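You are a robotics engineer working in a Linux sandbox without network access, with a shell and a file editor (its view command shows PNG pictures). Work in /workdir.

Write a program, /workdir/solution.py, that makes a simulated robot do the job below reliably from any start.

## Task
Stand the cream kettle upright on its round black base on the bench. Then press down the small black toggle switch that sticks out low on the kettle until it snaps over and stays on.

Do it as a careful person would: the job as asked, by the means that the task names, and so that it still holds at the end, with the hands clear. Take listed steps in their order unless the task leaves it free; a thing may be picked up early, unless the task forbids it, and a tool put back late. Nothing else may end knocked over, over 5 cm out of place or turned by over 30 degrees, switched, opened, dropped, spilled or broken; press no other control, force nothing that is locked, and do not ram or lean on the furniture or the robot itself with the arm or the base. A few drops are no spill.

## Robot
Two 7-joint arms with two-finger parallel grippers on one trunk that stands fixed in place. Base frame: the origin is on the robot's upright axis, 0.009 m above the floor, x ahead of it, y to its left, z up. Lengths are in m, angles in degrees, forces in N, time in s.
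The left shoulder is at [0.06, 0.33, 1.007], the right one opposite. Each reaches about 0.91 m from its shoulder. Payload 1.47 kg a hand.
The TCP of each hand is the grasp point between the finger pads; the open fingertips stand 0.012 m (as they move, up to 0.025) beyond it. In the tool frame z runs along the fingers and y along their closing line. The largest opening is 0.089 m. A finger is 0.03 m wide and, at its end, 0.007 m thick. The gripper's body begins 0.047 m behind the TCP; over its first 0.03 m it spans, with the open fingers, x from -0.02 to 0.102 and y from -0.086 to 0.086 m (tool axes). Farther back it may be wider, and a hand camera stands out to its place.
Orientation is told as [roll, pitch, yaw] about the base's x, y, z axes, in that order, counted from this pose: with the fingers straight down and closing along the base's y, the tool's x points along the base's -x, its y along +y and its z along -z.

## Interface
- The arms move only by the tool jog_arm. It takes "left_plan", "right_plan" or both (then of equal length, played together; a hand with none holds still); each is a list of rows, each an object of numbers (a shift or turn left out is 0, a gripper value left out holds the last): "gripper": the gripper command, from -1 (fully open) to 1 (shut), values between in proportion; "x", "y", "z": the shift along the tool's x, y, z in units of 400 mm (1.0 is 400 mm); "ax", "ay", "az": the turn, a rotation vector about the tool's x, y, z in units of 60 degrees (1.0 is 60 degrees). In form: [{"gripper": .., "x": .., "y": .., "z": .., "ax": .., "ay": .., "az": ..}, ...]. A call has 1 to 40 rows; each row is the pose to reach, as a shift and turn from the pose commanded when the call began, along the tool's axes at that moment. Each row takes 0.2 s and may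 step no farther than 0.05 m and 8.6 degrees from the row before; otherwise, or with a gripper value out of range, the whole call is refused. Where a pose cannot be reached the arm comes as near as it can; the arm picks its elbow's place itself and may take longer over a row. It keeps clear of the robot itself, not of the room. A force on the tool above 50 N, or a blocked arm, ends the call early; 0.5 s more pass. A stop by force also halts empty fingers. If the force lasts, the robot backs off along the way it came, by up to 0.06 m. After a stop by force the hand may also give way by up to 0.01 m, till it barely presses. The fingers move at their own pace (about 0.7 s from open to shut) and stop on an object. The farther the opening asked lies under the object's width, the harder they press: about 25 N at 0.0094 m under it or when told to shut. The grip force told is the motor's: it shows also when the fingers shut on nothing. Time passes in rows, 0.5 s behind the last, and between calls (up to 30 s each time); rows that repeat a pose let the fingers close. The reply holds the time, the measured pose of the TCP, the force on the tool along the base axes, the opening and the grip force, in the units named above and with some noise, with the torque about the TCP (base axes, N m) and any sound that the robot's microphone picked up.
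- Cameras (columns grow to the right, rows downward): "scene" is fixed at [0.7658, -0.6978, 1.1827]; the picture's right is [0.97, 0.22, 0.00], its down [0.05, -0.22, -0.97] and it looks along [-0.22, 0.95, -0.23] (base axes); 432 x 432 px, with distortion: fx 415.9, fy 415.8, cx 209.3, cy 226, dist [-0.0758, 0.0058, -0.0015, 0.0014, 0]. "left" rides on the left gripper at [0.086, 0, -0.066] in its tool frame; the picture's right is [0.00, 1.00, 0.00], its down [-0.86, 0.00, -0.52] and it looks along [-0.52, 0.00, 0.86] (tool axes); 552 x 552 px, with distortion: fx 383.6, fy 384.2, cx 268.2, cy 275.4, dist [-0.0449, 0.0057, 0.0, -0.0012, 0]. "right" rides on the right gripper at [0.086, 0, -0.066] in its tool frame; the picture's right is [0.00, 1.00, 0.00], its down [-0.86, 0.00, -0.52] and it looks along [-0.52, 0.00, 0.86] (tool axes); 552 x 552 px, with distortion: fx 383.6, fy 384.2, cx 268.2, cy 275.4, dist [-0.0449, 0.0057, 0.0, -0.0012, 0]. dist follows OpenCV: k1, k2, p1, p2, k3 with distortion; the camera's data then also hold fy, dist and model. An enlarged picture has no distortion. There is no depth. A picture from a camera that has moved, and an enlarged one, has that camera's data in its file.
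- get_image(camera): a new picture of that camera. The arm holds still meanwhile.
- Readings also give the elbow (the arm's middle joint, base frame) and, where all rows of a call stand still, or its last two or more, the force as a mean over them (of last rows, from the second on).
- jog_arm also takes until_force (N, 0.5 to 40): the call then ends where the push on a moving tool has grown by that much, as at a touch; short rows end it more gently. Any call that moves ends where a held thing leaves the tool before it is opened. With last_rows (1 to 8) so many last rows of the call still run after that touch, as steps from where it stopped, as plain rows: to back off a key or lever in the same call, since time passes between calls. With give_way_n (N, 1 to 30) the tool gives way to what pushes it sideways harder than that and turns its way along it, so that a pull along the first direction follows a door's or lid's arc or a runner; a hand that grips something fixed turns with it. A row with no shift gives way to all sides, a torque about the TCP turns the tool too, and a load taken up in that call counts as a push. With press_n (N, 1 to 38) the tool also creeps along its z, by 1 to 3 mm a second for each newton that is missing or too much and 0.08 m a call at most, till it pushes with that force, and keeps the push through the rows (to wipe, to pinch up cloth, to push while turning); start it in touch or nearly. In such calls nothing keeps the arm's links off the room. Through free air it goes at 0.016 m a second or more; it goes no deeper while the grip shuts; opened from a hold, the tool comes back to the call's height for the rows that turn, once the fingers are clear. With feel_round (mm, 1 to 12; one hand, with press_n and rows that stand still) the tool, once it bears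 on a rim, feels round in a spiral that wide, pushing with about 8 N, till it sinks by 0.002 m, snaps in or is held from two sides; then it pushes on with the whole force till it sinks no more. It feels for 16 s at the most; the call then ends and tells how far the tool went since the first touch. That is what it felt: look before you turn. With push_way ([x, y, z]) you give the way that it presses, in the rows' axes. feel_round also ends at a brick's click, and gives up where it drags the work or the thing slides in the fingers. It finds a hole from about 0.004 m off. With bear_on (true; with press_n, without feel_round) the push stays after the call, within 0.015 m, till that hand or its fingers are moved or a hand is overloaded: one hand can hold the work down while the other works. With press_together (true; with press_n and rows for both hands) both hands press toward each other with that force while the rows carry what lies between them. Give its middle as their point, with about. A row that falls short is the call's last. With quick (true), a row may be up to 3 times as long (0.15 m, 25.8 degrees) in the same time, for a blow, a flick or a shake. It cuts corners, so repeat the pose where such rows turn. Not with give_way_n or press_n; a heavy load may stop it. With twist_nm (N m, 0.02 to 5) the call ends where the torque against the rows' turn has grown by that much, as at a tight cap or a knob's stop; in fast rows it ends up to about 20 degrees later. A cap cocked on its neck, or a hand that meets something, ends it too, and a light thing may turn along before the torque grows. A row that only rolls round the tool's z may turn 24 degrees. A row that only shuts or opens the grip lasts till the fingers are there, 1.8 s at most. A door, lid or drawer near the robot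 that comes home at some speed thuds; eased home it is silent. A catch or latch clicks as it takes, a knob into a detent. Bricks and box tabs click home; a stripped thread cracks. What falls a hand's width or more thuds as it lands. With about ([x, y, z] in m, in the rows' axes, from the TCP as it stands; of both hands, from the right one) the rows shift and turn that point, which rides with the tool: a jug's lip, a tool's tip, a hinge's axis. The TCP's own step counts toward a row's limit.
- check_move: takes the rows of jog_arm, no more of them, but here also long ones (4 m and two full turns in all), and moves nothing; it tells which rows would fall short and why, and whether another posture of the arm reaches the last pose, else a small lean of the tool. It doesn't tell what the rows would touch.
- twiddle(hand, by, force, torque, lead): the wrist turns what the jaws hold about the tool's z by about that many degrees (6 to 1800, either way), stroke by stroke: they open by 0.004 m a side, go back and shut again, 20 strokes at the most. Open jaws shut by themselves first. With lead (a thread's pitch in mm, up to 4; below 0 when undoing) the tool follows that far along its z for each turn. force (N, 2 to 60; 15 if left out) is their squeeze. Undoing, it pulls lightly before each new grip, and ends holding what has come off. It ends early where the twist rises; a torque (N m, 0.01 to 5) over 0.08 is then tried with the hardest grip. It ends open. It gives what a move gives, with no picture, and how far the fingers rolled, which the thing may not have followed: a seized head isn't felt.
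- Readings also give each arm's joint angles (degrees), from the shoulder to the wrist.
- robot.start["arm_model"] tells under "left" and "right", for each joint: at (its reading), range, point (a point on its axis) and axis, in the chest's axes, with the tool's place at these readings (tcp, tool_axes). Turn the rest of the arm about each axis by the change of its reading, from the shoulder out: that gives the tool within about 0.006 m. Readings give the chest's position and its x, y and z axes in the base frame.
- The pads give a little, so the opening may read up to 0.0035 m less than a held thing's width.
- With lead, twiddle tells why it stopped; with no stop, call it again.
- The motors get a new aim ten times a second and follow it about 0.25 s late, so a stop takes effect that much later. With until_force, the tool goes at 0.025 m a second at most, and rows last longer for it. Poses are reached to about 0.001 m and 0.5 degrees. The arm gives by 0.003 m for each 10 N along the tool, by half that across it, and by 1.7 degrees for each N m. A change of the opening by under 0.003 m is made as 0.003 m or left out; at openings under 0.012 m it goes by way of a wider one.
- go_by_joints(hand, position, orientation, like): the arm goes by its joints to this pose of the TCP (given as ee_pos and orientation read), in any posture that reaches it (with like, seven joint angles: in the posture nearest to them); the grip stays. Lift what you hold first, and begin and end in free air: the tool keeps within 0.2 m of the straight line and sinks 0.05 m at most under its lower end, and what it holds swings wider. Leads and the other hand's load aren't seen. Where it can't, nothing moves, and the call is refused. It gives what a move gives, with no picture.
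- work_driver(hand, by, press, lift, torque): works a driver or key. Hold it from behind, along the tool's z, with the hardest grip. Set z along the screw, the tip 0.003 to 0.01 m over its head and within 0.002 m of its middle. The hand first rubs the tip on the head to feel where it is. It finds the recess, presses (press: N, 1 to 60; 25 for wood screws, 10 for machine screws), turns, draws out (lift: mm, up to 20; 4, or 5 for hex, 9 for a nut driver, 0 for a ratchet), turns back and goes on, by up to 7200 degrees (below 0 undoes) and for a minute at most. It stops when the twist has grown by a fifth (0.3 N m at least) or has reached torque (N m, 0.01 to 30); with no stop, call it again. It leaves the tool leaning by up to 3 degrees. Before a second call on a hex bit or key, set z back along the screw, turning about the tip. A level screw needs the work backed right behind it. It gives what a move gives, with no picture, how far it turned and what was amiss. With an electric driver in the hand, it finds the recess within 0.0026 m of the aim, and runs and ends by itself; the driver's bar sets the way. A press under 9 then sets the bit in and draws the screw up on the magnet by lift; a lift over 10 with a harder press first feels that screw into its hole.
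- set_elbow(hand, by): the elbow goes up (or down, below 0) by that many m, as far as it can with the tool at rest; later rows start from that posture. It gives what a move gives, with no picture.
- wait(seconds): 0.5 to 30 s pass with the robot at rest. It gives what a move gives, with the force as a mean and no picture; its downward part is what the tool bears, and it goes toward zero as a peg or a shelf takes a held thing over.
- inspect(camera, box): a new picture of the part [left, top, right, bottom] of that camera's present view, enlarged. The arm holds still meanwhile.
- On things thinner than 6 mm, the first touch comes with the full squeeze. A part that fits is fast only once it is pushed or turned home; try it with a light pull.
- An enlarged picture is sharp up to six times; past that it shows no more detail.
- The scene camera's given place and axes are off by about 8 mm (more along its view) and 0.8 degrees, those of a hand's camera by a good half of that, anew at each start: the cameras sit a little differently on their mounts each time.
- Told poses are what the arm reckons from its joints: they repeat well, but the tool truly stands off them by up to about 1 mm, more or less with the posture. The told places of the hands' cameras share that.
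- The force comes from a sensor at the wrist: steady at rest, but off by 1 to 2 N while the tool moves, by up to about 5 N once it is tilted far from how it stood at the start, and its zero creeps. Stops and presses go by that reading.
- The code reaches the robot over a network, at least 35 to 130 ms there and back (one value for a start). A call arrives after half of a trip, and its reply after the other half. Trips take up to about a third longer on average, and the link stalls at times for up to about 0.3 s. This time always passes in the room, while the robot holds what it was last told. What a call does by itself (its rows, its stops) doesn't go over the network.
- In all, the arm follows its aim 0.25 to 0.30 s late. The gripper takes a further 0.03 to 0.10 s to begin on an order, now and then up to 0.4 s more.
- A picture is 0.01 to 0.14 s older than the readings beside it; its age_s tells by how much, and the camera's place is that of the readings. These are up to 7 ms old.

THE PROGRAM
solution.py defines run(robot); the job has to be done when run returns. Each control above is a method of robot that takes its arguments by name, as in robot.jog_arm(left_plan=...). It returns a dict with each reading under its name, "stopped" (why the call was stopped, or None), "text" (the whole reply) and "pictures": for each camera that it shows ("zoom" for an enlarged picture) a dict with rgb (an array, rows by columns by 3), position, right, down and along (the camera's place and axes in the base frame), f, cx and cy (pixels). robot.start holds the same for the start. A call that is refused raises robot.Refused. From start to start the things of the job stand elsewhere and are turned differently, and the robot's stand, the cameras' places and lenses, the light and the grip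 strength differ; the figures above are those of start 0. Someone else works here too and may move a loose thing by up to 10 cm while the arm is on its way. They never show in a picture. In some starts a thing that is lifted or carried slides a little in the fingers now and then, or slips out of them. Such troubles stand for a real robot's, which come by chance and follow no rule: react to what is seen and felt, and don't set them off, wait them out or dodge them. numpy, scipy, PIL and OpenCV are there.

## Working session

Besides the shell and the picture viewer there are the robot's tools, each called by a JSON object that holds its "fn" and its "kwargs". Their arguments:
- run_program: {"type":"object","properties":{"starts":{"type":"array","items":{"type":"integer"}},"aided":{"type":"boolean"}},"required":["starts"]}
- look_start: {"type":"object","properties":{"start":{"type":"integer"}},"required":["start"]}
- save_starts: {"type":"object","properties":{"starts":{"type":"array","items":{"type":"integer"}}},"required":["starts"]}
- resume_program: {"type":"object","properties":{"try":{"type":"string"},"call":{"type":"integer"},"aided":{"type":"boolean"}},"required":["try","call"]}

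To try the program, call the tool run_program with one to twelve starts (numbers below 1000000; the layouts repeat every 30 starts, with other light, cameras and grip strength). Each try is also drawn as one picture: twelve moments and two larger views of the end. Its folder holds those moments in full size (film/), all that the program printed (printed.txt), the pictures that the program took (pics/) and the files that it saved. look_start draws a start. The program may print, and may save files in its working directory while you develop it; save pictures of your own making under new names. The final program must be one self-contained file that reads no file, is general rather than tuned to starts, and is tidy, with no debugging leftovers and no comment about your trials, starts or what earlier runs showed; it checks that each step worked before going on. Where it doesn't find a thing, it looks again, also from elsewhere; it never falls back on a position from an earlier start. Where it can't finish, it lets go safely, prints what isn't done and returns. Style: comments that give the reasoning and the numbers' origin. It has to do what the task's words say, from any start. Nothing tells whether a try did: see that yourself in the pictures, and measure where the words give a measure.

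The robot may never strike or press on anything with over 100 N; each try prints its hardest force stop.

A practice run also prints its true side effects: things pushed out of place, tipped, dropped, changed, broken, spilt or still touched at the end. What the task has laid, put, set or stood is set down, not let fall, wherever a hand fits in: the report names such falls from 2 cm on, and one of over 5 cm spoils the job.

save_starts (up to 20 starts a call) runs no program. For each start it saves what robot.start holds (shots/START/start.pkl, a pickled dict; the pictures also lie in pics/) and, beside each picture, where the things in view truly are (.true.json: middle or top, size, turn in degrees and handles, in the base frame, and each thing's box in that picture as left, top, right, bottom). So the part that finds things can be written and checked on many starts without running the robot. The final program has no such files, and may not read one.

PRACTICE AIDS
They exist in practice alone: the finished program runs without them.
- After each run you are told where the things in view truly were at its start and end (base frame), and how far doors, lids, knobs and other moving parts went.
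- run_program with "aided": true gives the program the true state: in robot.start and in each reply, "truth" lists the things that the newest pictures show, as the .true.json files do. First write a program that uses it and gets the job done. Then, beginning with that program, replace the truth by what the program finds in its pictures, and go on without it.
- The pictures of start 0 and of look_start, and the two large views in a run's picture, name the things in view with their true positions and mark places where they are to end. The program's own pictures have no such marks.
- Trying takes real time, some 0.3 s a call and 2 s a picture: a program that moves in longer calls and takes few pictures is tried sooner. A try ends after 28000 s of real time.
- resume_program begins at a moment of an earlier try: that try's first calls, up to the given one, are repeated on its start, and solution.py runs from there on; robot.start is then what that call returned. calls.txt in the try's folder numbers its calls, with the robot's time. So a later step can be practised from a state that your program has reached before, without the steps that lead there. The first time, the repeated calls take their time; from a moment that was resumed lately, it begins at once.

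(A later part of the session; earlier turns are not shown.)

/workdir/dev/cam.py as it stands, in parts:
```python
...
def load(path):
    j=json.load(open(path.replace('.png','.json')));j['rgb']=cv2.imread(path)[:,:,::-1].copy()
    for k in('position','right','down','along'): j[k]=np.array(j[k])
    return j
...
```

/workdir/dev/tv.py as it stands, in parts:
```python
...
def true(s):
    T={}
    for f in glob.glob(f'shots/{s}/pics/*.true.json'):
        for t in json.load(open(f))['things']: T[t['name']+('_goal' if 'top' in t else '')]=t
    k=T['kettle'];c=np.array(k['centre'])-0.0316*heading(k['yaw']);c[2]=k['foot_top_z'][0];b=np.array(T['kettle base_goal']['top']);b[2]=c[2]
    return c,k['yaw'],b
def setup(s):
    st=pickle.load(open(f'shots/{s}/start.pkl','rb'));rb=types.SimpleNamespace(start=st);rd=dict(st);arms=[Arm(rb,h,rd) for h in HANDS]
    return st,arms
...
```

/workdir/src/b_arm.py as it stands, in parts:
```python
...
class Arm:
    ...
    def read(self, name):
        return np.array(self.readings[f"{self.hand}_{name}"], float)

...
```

```bash
cd /workdir && cat dev/lib.py dev/tv.py dev/e4.py dev/mont.py
```

```text
import numpy as np, cv2, pickle
from scipy.spatial.transform import Rotation as Rot
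DOWN=np.diag([-1.,1.,-1.])
def rot_of(rpy): return Rot.from_euler('xyz',rpy,degrees=True).as_matrix()@DOWN
def rpy_of(R): return Rot.from_matrix(R@DOWN).as_euler('xyz',degrees=True)
def unit(v): v=np.asarray(v,float); return v/np.linalg.norm(v)
def rz(d): return Rot.from_euler('z',d,degrees=True).as_matrix()
def hdir(d): return np.array([np.cos(np.radians(d)),np.sin(np.radians(d)),0.])
UP=np.array([0,0,1.])
def tool(az,dip,roll=0):
    "z heads along azimuth az, dips by dip; roll 0: camera on top"
    z=hdir(az)*np.cos(np.radians(dip))-UP*np.sin(np.radians(dip))
    x=hdir(az)*np.sin(np.radians(dip))+UP*np.cos(np.radians(dip))
    return np.column_stack([x,np.cross(z,x),z])@rz(roll)
def rod(a,t):
    K=np.array([[0,-a[2],a[1]],[a[2],0,-a[0]],[-a[1],a[0],0]])
    return np.eye(3)+np.sin(t)*K+(1-np.cos(t))*K@K
class Kin:
    def __init__(s,start,hand):
        m=start['arm_model'][hand]; c=np.array(start['chest position']);A=np.array(start['chest axes']).T
        s.q0=np.radians(m['at']);s.lim=np.radians(m['range']);s.P=np.array(m['point'])@A.T+c
        s.A=np.array([unit(A@a) for a in m['axis']]);s.t=A@m['tcp']+c;s.R=Rot.from_matrix(A@np.array(m['tool_axes']).T).as_matrix()
    def fk(s,q):
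        R=np.eye(3);t=np.zeros(3);P=[];A=[]
        for i in range(7):
            P.append(R@s.P[i]+t);A.append(R@s.A[i])
            r=rod(s.A[i],q[i]-s.q0[i]);t=t+R@(s.P[i]-r@s.P[i]);R=R@r
        return R@s.t+t,R@s.R,np.array(P),np.array(A)
    def ik(s,p,R,q,it=60,margin=np.radians(3)):
        q=np.array(q,float)
        for k in range(it):
            t,Rc,P,A=s.fk(q)
            e=np.r_[p-t,0.3*Rot.from_matrix(R@Rc.T).as_rotvec()]
            if np.linalg.norm(e)<3e-4: return q,True
            J=np.vstack([np.cross(A,t-P).T,0.3*A.T])
            dq=J.T@np.linalg.solve(J@J.T+1e-4*np.eye(6),e)
            dq*=min(1,0.4/np.abs(dq).max())
            q=np.clip(q+dq,s.lim[:,0]+margin,s.lim[:,1]-margin)
        return q,False
class Arm:
    def __init__(s,robot,hand):
        s.robot=robot;s.hand=hand;s.last=robot.start;s.p,s.R=s.pose();s.kin=Kin(robot.start,hand)
    def pose(s): return np.array(s.last[s.hand+'_ee_pos']),rot_of(s.last[s.hand+'_orientation'])
    def get(s,k): return np.array(s.last[s.hand+'_'+k])
    def show(s,tag=''):
        print(tag,'t',s.last.get('clock'),*[f"{k}={s.get(k).tolist()}" for k in('ee_pos','orientation','contact_force','torque','width','gripper_force','joint angles')],'stop',s.last.get('stopped'))
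    def go(s,p=None,R=None,grip=None,step=0.04,turn=7,hold=0,**kw):
        p=s.p if p is None else np.array(p,float);R=s.R if R is None else R
        d=s.R.T@(p-s.p);w=Rot.from_matrix(s.R.T@R).as_rotvec(degrees=True)
        n=int(max(1,np.ceil(np.linalg.norm(d)/step),np.ceil(np.linalg.norm(w)/turn)))
        n=min(n,40-hold)
        rows=[]
        for i in list(range(1,n+1))+[n]*hold:
            r=dict(zip(['x','y','z','ax','ay','az'],map(float,np.r_[d*i/n/0.4,w*i/n/60])))
            if grip is not None: r['gripper']=grip
            rows.append(r)
        s.last=s.robot.jog_arm(**{s.hand+'_plan':rows},**kw)
        if s.last['stopped']: s.p,s.R=s.pose()
        else: s.p,s.R=p,R
        return s.last
    def joints(s,p,R,like=None):
        kw={} if like is None else {'like':[float(x) for x in like]}
        s.last=s.robot.go_by_joints(hand=s.hand,position=[float(x) for x in p],orientation=[float(x) for x in rpy_of(R)],**kw)
        s.p,s.R=np.array(p),R
        return s.last
    def wait(s,t=0.5): s.last=s.robot.wait(seconds=t)
def truth(r):
    T={}
    for t in r['truth']:
        T[t['name']+('_goal' if 'top' in t else '')]=t
    return T
def postures(kin,p,R,n=60,seed=0):
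    rng=np.random.default_rng(seed);out=[]
    for i in range(n):
        q,ok=kin.ik(p,R,rng.uniform(kin.lim[:,0],kin.lim[:,1])*0.8)
        if ok:
            P=kin.fk(q)[2];m=np.degrees(np.minimum(q-kin.lim[:,0],kin.lim[:,1]-q).min())
            out.append((min(m,35)/35+3*(P[3][2]-1.0),np.degrees(q),P[3],m))
    return sorted(out,key=lambda o:-o[0])
def kt(robot):
    r=robot.get_image(camera='scene');k=truth(r).get('kettle');print('   K',k['centre'],k['yaw'],'tilt',k['tilt'],k['foot_top_z'],k['handles']);return k
def kpose(k):
    yaw=k['yaw'];c=np.array(k['centre'])-0.0316*hdir(yaw);c[2]=k['foot_top_z'][0];return c,yaw
CAMP=np.array([0.086,0,-0.066]);CAMR=np.array([[0,1,0],[-0.856,0,-0.517],[-0.517,0,0.856]]).T
def lookpose(T,az,el,dist,top=False):
    along=hdir(az)*np.cos(np.radians(el))-UP*np.sin(np.radians(el))
    right=np.cross(along,UP);right=unit(right)*(1 if top else -1)
    Rc=np.column_stack([right,np.cross(along,right),along]);R=Rot.from_matrix(Rc@CAMR.T).as_matrix()
    return T-dist*along-R@CAMP,R
import sys,glob,json,pickle,time,types
import numpy as np
src=''.join(open(f'/workdir/src/{n}.py').read() for n in('a_head','b_arm','c_vision'));exec(src)
np.set_printoptions(precision=1,suppress=True,linewidth=200)
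def true(s):
    T={}
    for f in glob.glob(f'shots/{s}/pics/*.true.json'):
        for t in json.load(open(f))['things']: T[t['name']+('_goal' if 'top' in t else '')]=t
    k=T['kettle'];c=np.array(k['centre'])-0.0316*heading(k['yaw']);c[2]=k['foot_top_z'][0];b=np.array(T['kettle base_goal']['top']);b[2]=c[2]
    return c,k['yaw'],b
def setup(s):
    st=pickle.load(open(f'shots/{s}/start.pkl','rb'));rb=types.SimpleNamespace(start=st);rd=dict(st);arms=[Arm(rb,h,rd) for h in HANDS]
    return st,arms
if __name__=='__main__':
  for s in (map(int,sys.argv[1:]) if len(sys.argv)>1 else range(30)):
    st,arms=setup(s);views=[View(st['pictures'][c],c,arms) for c in CAMERAS];c,yaw,b=true(s)
    t=time.time();k=Estimate();k.guess_switch(0,0.5);e=locate(k,views,None);t=time.time()-t
    if e is None:
        e=k.copy();e.guess_kettle(upright(c,yaw));e.guess_base(b);e.fit(views);print('FAILED',end=' ')
    print(s,'%.1fs'%t,'K',(e.kettle.p-c)*1000,'yaw %.1f tilt %.1f'%(wrap(e.kettle.yaw-yaw),e.kettle.tilt),'B',(e.base-b)*1000,e.hits.astype(int),e.tested.astype(int))
def run(robot):
    T=truth(robot.start);c,yaw=kpose(T['kettle']);b=np.array(T['kettle base_goal']['top'])
    A={h:Arm(robot,h) for h in('left','right')}
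    for h,sg in(('left',1),('right',-1)):
        A[h].go(grip=1,hold=3);A[h].show('grip');A[h].go(grip=-1,hold=3)
    for h,sg in(('left',1),('right',-1)):
        o=A['right' if h=='left' else 'left'];a=A[h]
        o.go([0.35,-sg*0.5,1.22],DOWN)
        for tgt,az,el,dist in((c+0.1*UP,-sg*10,45,0.42),(b,-sg*35,55,0.42),((b+c)/2+0.05*UP,-sg*20,45,0.55),(c+0.1*UP,-sg*55,35,0.42),(c+0.1*UP,sg*30,35,0.40),(b,sg*10,40,0.36)):
            p,R=lookpose(tgt,az,el,dist)
            q,ok=a.kin.ik(p,R,np.radians(a.get('joint angles')))
            if not ok: print('skip');continue
            a.go(p,R);a.p,a.R=a.pose();a.show('view');r=robot.get_image(camera=h)
        if h=='right':
            robot.inspect(camera=h,box=[150,150,400,400])
    for n,t in truth(robot.get_image(camera='scene')).items():
        if n in('kettle','kettle switch'):
            x0,y0,x1,y1=t['box'];cx,cy=(x0+x1)/2,(y0+y1)/2;s=max(x1-x0,y1-y0,50)*0.65
            try: r=robot.inspect(camera='scene',box=[int(max(0,cx-s)),int(max(0,cy-s)),int(min(431,cx+s)),int(min(431,cy+s))]);print(r['text'],{k:v for k,v in r['pictures']['zoom'].items() if k!='rgb'},r['pictures']['zoom']['rgb'].shape)
            except Exception as e: print(e)
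import sys,cv2,numpy as np
out=sys.argv[1];cols=int(sys.argv[2]);size=int(sys.argv[3]);fs=sys.argv[4:]
ims=[]
for f in fs:
    im=cv2.imread(f);im=cv2.resize(im,(size,int(size*im.shape[0]/im.shape[1])),interpolation=cv2.INTER_AREA if size<im.shape[1] else cv2.INTER_CUBIC)
    c=np.zeros((size,size,3),np.uint8);c[:min(size,im.shape[0])]=im[:size]
    cv2.putText(c,f[-28:],(3,12),0,0.4,(0,255,255),1);ims.append(c)
while len(ims)%cols: ims.append(np.zeros_like(ims[0]))
cv2.imwrite(out,np.vstack([np.hstack(ims[i:i+cols]) for i in range(0,len(ims),cols)]))
```

View /workdir/start0/pics/000_scene.png

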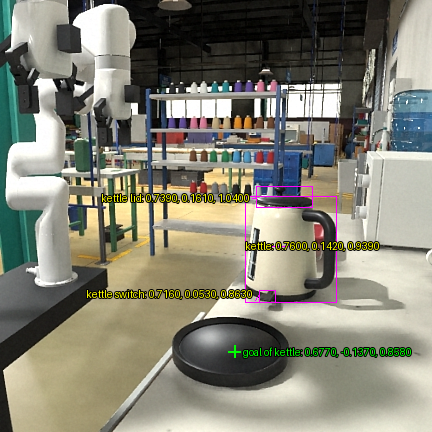

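```bash
cd /workdir && ls runs/005_start2 runs/005_start2/film runs/005_start2/pics | head -70; cat dev/e3.py; nproc; free -g; python3 - <<'E'
import pickle
st=pickle.load(open('shots/0/start.pkl','rb'))
print(st.keys()); print(st['arm_model']['left']); print(st['text'][:3000] if 'text' in st else '')
E
cat shots/0/pics/000_scene.true.json
```

```text
runs/005_start2:
calls.txt
film
film.png
pics
printed.txt
solution.py

runs/005_start2/film:
00_0s.png
01_16s.png
02_22s.png
03_30s.png
04_43s.png
05_53s.png
06_62s.png
07_70s.png
08_81s.png
09_89s.png
10_95s.png
11_103s.png

runs/005_start2/pics:
000_left.json
000_left.png
000_right.json
000_right.png
000_scene.json
000_scene.png
004_left.json
004_left.png
010_scene.json
010_scene.png
013_scene.json
013_scene.png
016_scene.json
016_scene.png
019_scene.json
019_scene.png
020_left.json
020_left.png
023_scene.json
023_scene.png
028_scene.json
028_scene.png
030_left.json
030_left.png
036_scene.json
036_scene.png
039_scene.json
039_scene.png
042_scene.json
042_scene.png
045_scene.json
045_scene.png
046_left.json
046_left.png
049_scene.json
049_scene.png
054_scene.json
054_scene.png
056_left.json
056_left.png
063_scene.json
063_scene.png
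066_scene.json
066_scene.png
069_scene.json
069_scene.png
072_scene.json
def run(robot):
    c,yaw=kpose(truth(robot.start)['kettle'])
    L=Arm(robot,'left')
    for i,(dip,r,deep) in enumerate(((0,0.083,0.0),(0,0.083,0.012),(20,0.083,0.005))):
        az=yaw+90
        R=tool(az,dip,90);g=c+r*hdir(yaw)+0.179*UP+deep*R[:,2]
        if i==0:
            ps=postures(L.kin,g-0.05*R[:,2],R);print([(np.round(p[1]).tolist(),np.round(p[2],2).tolist()) for p in ps[:4]])
            L.joints(g-0.1*R[:,2],R,like=ps[0][1])
        L.go(g-0.1*R[:,2],R,grip=0.0);L.show('pre');robot.get_image(camera='left')
        L.go(g,step=0.01,until_force=8);L.show('at')
        L.go(grip=1,hold=3);L.show('grip')
        for j in range(4):
            L.go(L.p+0.012*UP,step=0.004);L.wait();L.show('lift');k=kt(robot)
        robot.get_image(camera='left')
        L.wait(5);L.show('lift');kt(robot)
        L.go(L.p-0.048*UP,step=0.004);L.show('down')
        L.go(grip=0.0,hold=3)
        L.go(g-0.1*R[:,2])
        c,yaw=kpose(kt(robot))
2
               total        used        free      shared  buff/cache   available
Mem:               3           0           3           0           0           3
Swap:              0           0           0
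dict_keys(['stopped', 'text', 'clock', 'left_ee_pos', 'left_orientation', 'left_contact_force', 'left_torque', 'left_width', 'left_gripper_force', 'left_joint angles', 'left_elbow', 'right_ee_pos', 'right_orientation', 'right_contact_force', 'right_torque', 'right_width', 'right_gripper_force', 'right_joint angles', 'right_elbow', 'chest position', 'chest axes', 'pictures', 'arm_model'])
{'at': [67.83, -27.17, -26.38, 107.16, -11.79, 97.38, -137.52], 'range': [[-175.0, 175.0], [-116.0, 118.0], [-175.0, 175.0], [-3.0, 181.0], [-175.0, 175.0], [-95.0, 178.0], [-175.0, 175.0]], 'point': [[0.06, 0.33, 0.0], [0.06, 0.33, 0.0], [0.0095, 0.4539, 0.2607], [0.0469, 0.424, 0.2821], [0.3009, 0.2128, 0.4014], [0.3009, 0.2128, 0.4014], [0.3569, 0.1615, 0.3044]], 'axis': [[0.0, 0.0, -1.0], [0.9261, 0.3774, 0.0], [0.1724, -0.4229, -0.8896], [0.6805, 0.7041, -0.2029], [-0.7313, 0.6698, -0.1285], [0.6754, 0.7374, -0.0002], [0.0002, 0.0002, 1.0]], 'slides': [False, False, False, False, False, False, False], 'tcp': [0.3569, 0.1615, 0.1546], 'tool_axes': [[-1.0, 0.0002, 0.0002], [0.0002, 1.0, -0.0002], [-0.0002, -0.0002, -1.0]]}
clock: 0.0
left_ee_pos: [0.3569, 0.1614, 1.1617]
left_orientation: [0.0, 0.0, 0.0]
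left_contact_force: [0.0, 0.0, 0.0]
left_torque: [0.0, 0.0, 0.0]
left_width: 0.0887
left_gripper_force: 0.0
left_joint angles: [67.8, -27.2, -26.4, 107.2, -11.8, 97.4, -137.5]
left_elbow: [0.0468, 0.4241, 1.289]
right_ee_pos: [0.3741, -0.1159, 1.2218]
right_orientation: [0.0, 0.0, 0.0]
right_contact_force: [0.0, 0.0, 0.0]
right_torque: [0.0, 0.0, 0.0]
right_width: 0.0887
right_gripper_force: 0.0
right_joint angles: [49.7, -11.7, -12.5, 86.3, -2.6, 105.1, -143.2]
right_elbow: [0.0618, -0.3451, 1.304]
chest position: [0.0, -0.0001, 1.0068]
chest axes: [[1.0, -0.0005, 0.0], [0.0005, 1.0, 0.0], [0.0, 0.0, 1.0]]
{"time_s": 0.0, "things": [{"name": "kettle", "centre": [0.76, 0.142, 0.939], "size": [0.219, 0.156, 0.196], "yaw": -40.0, "tilt": 0, "foot_top_z": [0.841, 1.037], "handles": [[0.832, 0.081, 0.954]], "box": [245, 196, 336, 302]}, {"name": "kettle base", "top": [0.677, -0.137, 0.858], "size": [0.02, 0.02], "yaw": 1.0}, {"name": "kettle switch", "centre": [0.716, 0.053, 0.863], "handles": [[0.715, 0.048, 0.867]], "moves": "turns", "axis": [0.98, -0.18, 0.0], "pivot": [0.723, 0.091, 0.863], "now": -0.0, "shut_open": [0.0, 14.0], "box": [259, 290, 275, 302]}, {"name": "kettle lid", "centre": [0.739, 0.161, 1.04], "handles": [[0.726, 0.171, 1.064]], "moves": "turns", "axis": [0.65, 0.76, 0.0], "pivot": [0.783, 0.123, 1.04], "now": -0.0, "shut_open": [0.0, 82.0], "box": [256, 186, 312, 207]}]}
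```

```bash
cd /workdir && OMP_NUM_THREADS=1 python3 - <<'E'
import sys
sys.argv=['x']
__name__='m'
exec(open('dev/tv.py').read())
for s in range(30):
    c,yaw,b=true(s); st,arms=setup(s)
    print(s,np.round(c,2).tolist(),round(yaw),np.round(b[:2],2).tolist(),'d %.2f'%np.linalg.norm(c-b),'scene',np.round(st['pictures']['scene']['position'],2).tolist(),np.round(st['left_ee_pos'],2).tolist(),np.round(st['right_ee_pos'],2).tolist())
E
```

```text
0 [0.74, 0.16, 0.84] -40 [0.68, -0.14] d 0.31 scene [0.77, -0.7, 1.18] [0.36, 0.16, 1.16] [0.37, -0.12, 1.22]
1 [0.77, 0.08, 0.85] -171 [0.75, -0.17] d 0.25 scene [1.15, 0.46, 1.29] [0.36, 0.15, 1.14] [0.37, -0.12, 1.21]
2 [0.7, 0.21, 0.85] -114 [0.71, -0.12] d 0.33 scene [0.91, -0.6, 1.2] [0.32, 0.23, 1.18] [0.37, -0.12, 1.14]
3 [0.77, 0.3, 0.85] -127 [0.64, -0.04] d 0.36 scene [0.75, -0.57, 1.35] [0.3, 0.25, 1.22] [0.32, 0.0, 1.18]
4 [0.88, 0.2, 0.85] -101 [0.91, -0.2] d 0.41 scene [0.54, 0.83, 1.31] [0.4, 0.24, 1.21] [0.37, -0.13, 1.21]
5 [0.7, 0.15, 0.85] -156 [0.78, -0.13] d 0.29 scene [0.06, 0.6, 1.17] [0.33, 0.21, 1.16] [0.39, -0.07, 1.14]
6 [0.8, 0.04, 0.85] -173 [0.85, -0.24] d 0.28 scene [0.23, 0.63, 1.24] [0.36, 0.16, 1.19] [0.36, -0.16, 1.15]
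7 [0.67, -0.01, 0.84] -165 [0.73, -0.3] d 0.29 scene [0.98, 0.92, 1.32] [0.37, 0.12, 1.2] [0.36, -0.15, 1.16]
8 [0.7, -0.06, 0.85] 88 [0.78, -0.35] d 0.31 scene [1.02, 0.53, 1.24] [0.39, 0.07, 1.22] [0.35, -0.17, 1.17]
9 [0.72, 0.15, 0.85] -69 [0.77, -0.3] d 0.45 scene [0.87, -1.09, 1.49] [0.35, 0.18, 1.22] [0.36, -0.16, 1.21]
10 [0.68, -0.08, 0.85] -10 [0.7, -0.34] d 0.26 scene [0.96, -0.79, 1.19] [0.39, 0.06, 1.2] [0.33, -0.21, 1.14]
11 [0.91, 0.2, 0.85] -85 [0.72, -0.28] d 0.52 scene [0.84, -0.81, 1.27] [0.35, 0.17, 1.17] [0.37, -0.12, 1.23]
12 [0.66, 0.27, 0.85] 87 [0.73, -0.05] d 0.33 scene [0.95, -0.5, 1.24] [0.32, 0.23, 1.16] [0.32, -0.01, 1.23]
13 [0.68, 0.18, 0.84] -58 [0.79, -0.29] d 0.48 scene [0.87, -0.75, 1.35] [0.36, 0.16, 1.21] [0.36, -0.16, 1.16]
14 [0.76, 0.08, 0.85] 126 [0.7, -0.24] d 0.32 scene [1.12, -0.55, 1.37] [0.34, 0.19, 1.18] [0.37, -0.14, 1.13]
15 [0.8, -0.05, 0.86] -81 [0.58, -0.2] d 0.27 scene [0.6, -0.84, 1.29] [0.38, 0.09, 1.21] [0.4, -0.28, 1.14]
16 [0.81, 0.11, 0.84] 50 [0.67, -0.2] d 0.34 scene [0.62, -0.72, 1.35] [0.35, 0.18, 1.16] [0.36, -0.16, 1.17]
17 [0.75, 0.14, 0.85] -13 [0.68, -0.17] d 0.32 scene [0.22, -0.57, 1.26] [0.35, 0.17, 1.13] [0.37, -0.12, 1.14]
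18 [0.62, 0.29, 0.84] -74 [0.85, -0.09] d 0.44 scene [1.13, -0.42, 1.38] [0.29, 0.66, 1.17] [0.38, -0.1, 1.19]
19 [0.69, 0.23, 0.85] 37 [0.79, -0.12] d 0.36 scene [0.84, -0.64, 1.25] [0.32, 0.23, 1.16] [0.38, -0.09, 1.22]
20 [0.88, 0.08, 0.85] -164 [0.7, -0.17] d 0.31 scene [0.31, 0.75, 1.25] [0.33, 0.2, 1.19] [0.36, -0.16, 1.18]
21 [0.69, 0.08, 0.85] -75 [0.62, -0.23] d 0.32 scene [0.77, -0.68, 1.33] [0.36, 0.15, 1.17] [0.37, -0.14, 1.19]
22 [0.62, 0.17, 0.84] -35 [0.61, -0.14] d 0.30 scene [0.69, -1.01, 1.23] [0.34, 0.2, 1.13] [0.36, -0.15, 1.16]
23 [0.77, -0.0, 0.86] 173 [0.66, -0.22] d 0.25 scene [0.37, 0.68, 1.25] [0.36, 0.14, 1.22] [0.35, -0.18, 1.18]
24 [0.69, 0.19, 0.85] 109 [0.63, -0.15] d 0.34 scene [0.89, -0.6, 1.31] [0.38, 0.27, 1.13] [0.38, -0.08, 1.14]
25 [0.59, 0.21, 0.85] 174 [0.84, -0.02] d 0.33 scene [0.65, 0.88, 1.32] [0.4, 0.32, 1.16] [0.39, -0.03, 1.18]
26 [0.8, 0.08, 0.85] -119 [0.62, -0.21] d 0.34 scene [0.8, 0.73, 1.24] [0.37, 0.14, 1.18] [0.36, -0.15, 1.2]
27 [0.72, -0.44, 0.84] 37 [0.38, -0.66] d 0.40 scene [1.26, -0.23, 1.35] [0.32, -0.03, 1.15] [0.42, -0.46, 1.2]
28 [0.8, 0.14, 0.84] 170 [0.8, -0.23] d 0.38 scene [0.58, 1.1, 1.35] [0.4, 0.23, 1.18] [0.38, -0.11, 1.15]
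29 [0.79, 0.22, 0.85] -137 [0.67, -0.15] d 0.39 scene [0.14, 0.64, 1.34] [0.34, 0.19, 1.23] [0.38, -0.08, 1.15]
```

View /workdir/runs/005_start2/film.png

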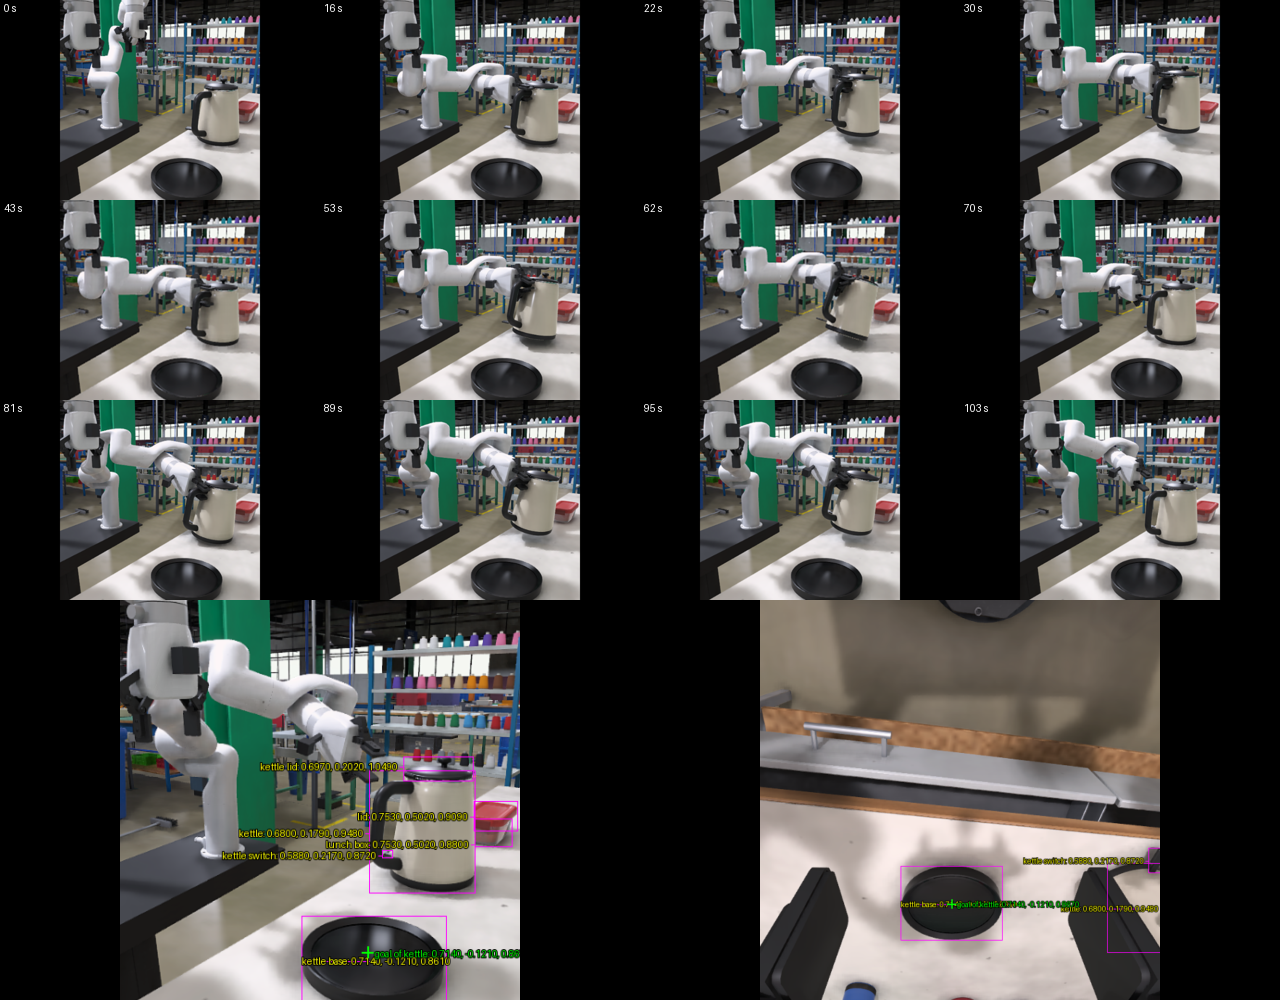

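```bash
cd /workdir && cut -c1-330 runs/005_start2/printed.txt | head -40; head -30 runs/005_start2/calls.txt | cut -c1-200
```

```text
[([-28.0, 32.0, 47.0, 139.0, -10.0, -68.0, -109.0], [0.24, 0.38, 1.24]), ([-29.0, 33.0, 48.0, 139.0, -10.0, -68.0, -110.0], [0.24, 0.39, 1.23]), ([146.0, -36.0, -125.0, 139.0, -9.0, -68.0, -116.0], [0.25, 0.41, 1.22]), ([22.0, 24.0, -10.0, 137.0, -12.0, -73.0, -82.0], [0.22, 0.28, 1.25])]
pre t 6.6 ee_pos=[0.5781, 0.1689, 1.0289] orientation=[-89.9, -0.2, 65.9] contact_force=[0.2, 0.2, -0.1] torque=[0.08, -0.1, 0.0] width=0.0449 gripper_force=0.1 joint angles=[77.5, 82.3, -91.2, 143.6, -5.7, -90.0, -5.6] stop None
at t 11.3 ee_pos=[0.6694, 0.1284, 1.0291] orientation=[-89.9, -0.2, 65.9] contact_force=[0.3, 0.2, 0.0] torque=[0.08, -0.1, 0.0] width=0.0449 gripper_force=0.1 joint angles=[70.6, 82.5, -89.1, 123.4, -4.7, -76.7, -5.2] stop None
grip t 13.1 ee_pos=[0.6696, 0.1286, 1.0284] orientation=[-89.8, -0.2, 65.9] contact_force=[0.0, 0.1, 0.0] torque=[-0.01, -0.27, -0.06] width=0.0257 gripper_force=27.4 joint angles=[70.6, 82.5, -89.0, 123.5, -4.7, -76.7, -5.2] stop None
lift t 15.6 ee_pos=[0.6699, 0.1279, 1.0363] orientation=[-89.7, 1.7, 65.9] contact_force=[0.3, 0.2, -13.9] torque=[-0.74, 0.26, 0.0] width=0.0261 gripper_force=27.6 joint angles=[70.7, 80.7, -89.4, 123.4, -6.3, -76.4, -4.0] stop None
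   K [0.691, 0.174, 0.953] -114.0 tilt 3 [0.85, 1.056] [[0.653, 0.089, 0.973]]
lift t 19.1 ee_pos=[0.67, 0.1283, 1.0525] orientation=[-89.9, 0.1, 65.9] contact_force=[0.4, 0.2, -14.0] torque=[-0.79, 0.27, -0.01] width=0.0261 gripper_force=27.5 joint angles=[70.8, 79.7, -91.4, 123.0, -8.5, -76.2, -4.5] stop None
   K [0.692, 0.176, 0.971] -114.0 tilt 1 [0.87, 1.071] [[0.654, 0.091, 0.988]]
lift t 21.7 ee_pos=[0.6695, 0.1279, 1.065] orientation=[-89.9, 0.1, 65.9] contact_force=[0.3, 0.1, -13.8] torque=[-0.77, 0.29, 0.0] width=0.0261 gripper_force=28.1 joint angles=[71.0, 78.6, -93.0, 122.8, -10.4, -75.8, -3.7] stop None
   K [0.691, 0.176, 0.983] -114.0 tilt 1 [0.883, 1.084] [[0.654, 0.091, 1.001]]
lift t 24.2 ee_pos=[0.6699, 0.1279, 1.0772] orientation=[-89.9, 0.1, 65.8] contact_force=[0.1, 0.1, -13.8] torque=[-0.79, 0.28, 0.01] width=0.0261 gripper_force=28.2 joint angles=[71.0, 77.2, -94.2, 122.2, -12.3, -75.5, -3.3] stop None
   K [0.692, 0.176, 0.995] -114.0 tilt 1 [0.895, 1.096] [[0.654, 0.091, 1.013]]
lift t 30.0 ee_pos=[0.6699, 0.1279, 1.0773] orientation=[-89.9, 0.1, 65.8] contact_force=[0.3, 0.1, -13.8] torque=[-0.77, 0.28, 0.0] width=0.0261 gripper_force=28.4 joint angles=[71.0, 77.2, -94.2, 122.2, -12.3, -75.5, -3.3] stop None
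   K [0.692, 0.176, 0.995] -114.0 tilt 1 [0.895, 1.096] [[0.654, 0.091, 1.013]]
down t 33.3 ee_pos=[0.6699, 0.1278, 1.0304] orientation=[-90.0, -0.5, 65.9] contact_force=[0.3, -0.2, -11.2] torque=[-0.49, 0.1, -0.05] width=0.0261 gripper_force=27.5 joint angles=[70.6, 82.3, -89.1, 123.4, -4.8, -76.7, -5.7] stop None
   K [0.691, 0.177, 0.948] -115.0 tilt 0 [0.85, 1.046] [[0.652, 0.092, 0.963]]
pre t 37.9 ee_pos=[0.5877, 0.1641, 1.0287] orientation=[-90.0, 0.1, 65.0] contact_force=[0.1, 0.1, -0.1] torque=[0.08, -0.1, 0.02] width=0.0446 gripper_force=0.0 joint angles=[76.1, 81.4, -90.3, 141.1, -5.6, -89.7, -6.3] stop None
at t 42.7 ee_pos=[0.6788, 0.1218, 1.0286] orientation=[-90.1, 0.1, 65.0] contact_force=[0.1, -0.1, 0.0] torque=[0.09, -0.09, 0.03] width=0.0446 gripper_force=0.1 joint angles=[69.2, 82.6, -88.6, 120.6, -4.4, -76.2, -5.0] stop None
grip t 44.5 ee_pos=[0.6786, 0.1217, 1.0284] orientation=[-90.1, -0.3, 65.0] contact_force=[0.0, -1.8, 0.0] torque=[0.3, -0.23, 0.04] width=0.0277 gripper_force=26.4 joint angles=[69.2, 82.8, -88.7, 120.6, -4.3, -76.3, -5.2] stop None
lift t 47.0 ee_pos=[0.6793, 0.1222, 1.0372] orientation=[-90.2, 1.6, 65.0] contact_force=[0.0, 0.1, -12.8] torque=[-0.68, 0.09, 0.03] width=0.0284 gripper_force=25.2 joint angles=[69.1, 81.0, -89.0, 120.5, -5.7, -76.0, -4.1] stop None
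   K [0.689, 0.174, 0.954] -115.0 tilt 3 [0.85, 1.058] [[0.65, 0.09, 0.974]]
lift t 49.6 ee_pos=[0.6793, 0.1224, 1.0502] orientation=[-89.9, 0.3, 64.9] contact_force=[0.3, 0.3, -13.8] torque=[-0.72, 0.13, -0.01] width=0.0314 gripper_force=24.2 joint angles=[69.2, 79.9, -90.8, 120.2, -8.2, -75.8, -4.2] stop None
   K [0.688, 0.17, 0.964] -116.0 tilt 6 [0.854, 1.075] [[0.648, 0.088, 0.99]]
lift t 53.0 ee_pos=[0.6789, 0.1225, 1.065] orientation=[-89.8, 0.2, 64.9] contact_force=[0.1, 0.0, -13.9] torque=[-0.66, 0.08, 0.03] width=0.034 gripper_force=23.4 joint angles=[69.3, 78.2, -92.3, 119.8, -10.5, -75.5, -3.8] stop None
   K [0.687, 0.166, 0.977] -119.0 tilt 10 [0.858, 1.095] [[0.643, 0.087, 1.008]]
lift t 55.9 ee_pos=[0.6788, 0.1226, 1.0796] orientation=[-90.2, 0.2, 65.1] contact_force=[0.2, 0.3, -9.7] torque=[-0.1, -0.28, 0.05] width=0.0191 gripper_force=23.1 joint angles=[69.6, 77.7, -94.2, 119.5, -11.9, -75.0, -2.4] stop None
   K [0.673, 0.163, 0.981] -121.0 tilt 23 [0.844, 1.117] [[0.631, 0.095, 1.031]]
lift t 61.6 ee_pos=[0.6788, 0.1226, 1.0796] orientation=[-90.1, 0.2, 65.1] contact_force=[0.2, 0.4, -9.7] torque=[-0.1, -0.26, 0.04] width=0.0191 gripper_force=23.5 joint angles=[69.6, 77.7, -94.2, 119.5, -12.0, -75.0, -2.4] stop None
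   K [0.673, 0.163, 0.981] -121.0 tilt 23 [0.844, 1.117] [[0.631, 0.095, 1.031]]
down t 64.9 ee_pos=[0.6779, 0.1205, 1.0361] orientation=[-90.0, -1.6, 65.0] contact_force=[-0.9, -2.5, 1.5] torque=[0.92, -0.42, 0.08] width=0.0208 gripper_force=22.7 joint angles=[69.5, 83.2, -90.4, 120.7, -5.3, -76.1, -4.8] stop None
   K [0.679, 0.182, 0.948] -119.0 tilt 0 [0.85, 1.046] [[0.633, 0.101, 0.963]]
pre t 71.1 ee_pos=[0.5742, 0.1775, 1.0616] orientation=[-70.2, -0.1, 61.0] contact_force=[-0.2, 0.0, -0.4] torque=[0.04, -0.12, 0.05] width=0.0446 gripper_force=0.1 joint angles=[73.9, 68.6, -106.2, 133.4, -46.2, -89.5, -3.7] stop None
at t 75.8 ee_pos=[0.6566, 0.1319, 1.0272] orientation=[-70.1, -0.1, 61.0] contact_force=[0.1, 0.0, 0.0] torque=[0.06, -0.06, 0.04] width=0.0446 gripper_force=0.0 joint angles=[68.4, 63.5, -91.2, 118.3, -41.8, -73.9, -6.6] stop None
grip t 77.6 ee_pos=[0.6566, 0.1317, 1.0269] orientation=[-70.1, -0.2, 61.0] contact_force=[-0.2, -0.3, 0.0] torque=[0.23, 0.23, 0.08] width=0.0257 gripper_force=27.9 joint angles=[68.4, 63.6, -91.2, 118.4, -41.8, -73.8, -6.6] stop None
lift t 81.2 ee_pos=[0.6567, 0.132, 1.0392] orientation=[-70.0, 0.2, 60.9] contact_force=[0.0, 0.2, -13.4] torque=[-0.75, 0.17, 0.03] width=0.0257 gripper_force=28.2 joint angles=[68.4, 62.9, -92.8, 117.1, -43.6, -74.0, -4.5] stop None
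   K [0.675, 0.18, 0.957] -125.0 tilt 7 [0.846, 1.069] [[0.622, 0.103, 0.978]]
lift t 83.8 ee_pos=[0.6564, 0.1311, 1.0508] orientation=[-70.0, 0.3, 60.9] contact_force=[-0.1, 0.1, -13.9] torque=[-0.77, 0.21, 0.04] width=0.0261 gripper_force=27.5 joint angles=[68.7, 61.7, -93.9, 116.2, -45.6, -73.4, -3.4] stop None
   K [0.673, 0.178, 0.969] -128.0 tilt 9 [0.852, 1.085] [[0.618, 0.105, 0.991]]
lift t 86.4 ee_pos=[0.6563, 0.1314, 1.0626] orientation=[-70.0, 0.3, 60.9] contact_force=[-0.3, 0.2, -13.9] torque=[-0.76, 0.19, 0.06] width=0.0261 gripper_force=28.0 joint angles=[68.9, 60.5, -95.0, 115.2, -47.4, -73.0, -2.4] stop None
   K [0.673, 0.179, 0.98] -128.0 tilt 9 [0.864, 1.097] [[0.617, 0.105, 1.003]]
1 5.3 s go_by_joints
2 6.6 s jog_arm
3 6.7 s get_image
4 11.3 s jog_arm
5 13.1 s jog_arm
6 14.6 s jog_arm
7 15.6 s wait
8 15.7 s get_image
9 18.0 s jog_arm
10 19.1 s wait
11 19.1 s get_image
12 20.6 s jog_arm
13 21.7 s wait
14 21.7 s get_image
15 23.2 s jog_arm
16 24.2 s wait
17 24.3 s get_image
18 24.4 s get_image
19 30.0 s wait
20 30.1 s get_image
21 33.3 s jog_arm
22 35.8 s jog_arm
23 37.0 s jog_arm
24 37.1 s get_image
25 37.9 s jog_arm
26 38.0 s get_image
27 42.7 s jog_arm
28 44.5 s jog_arm
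29 45.9 s jog_arm
30 47.0 s wait
```

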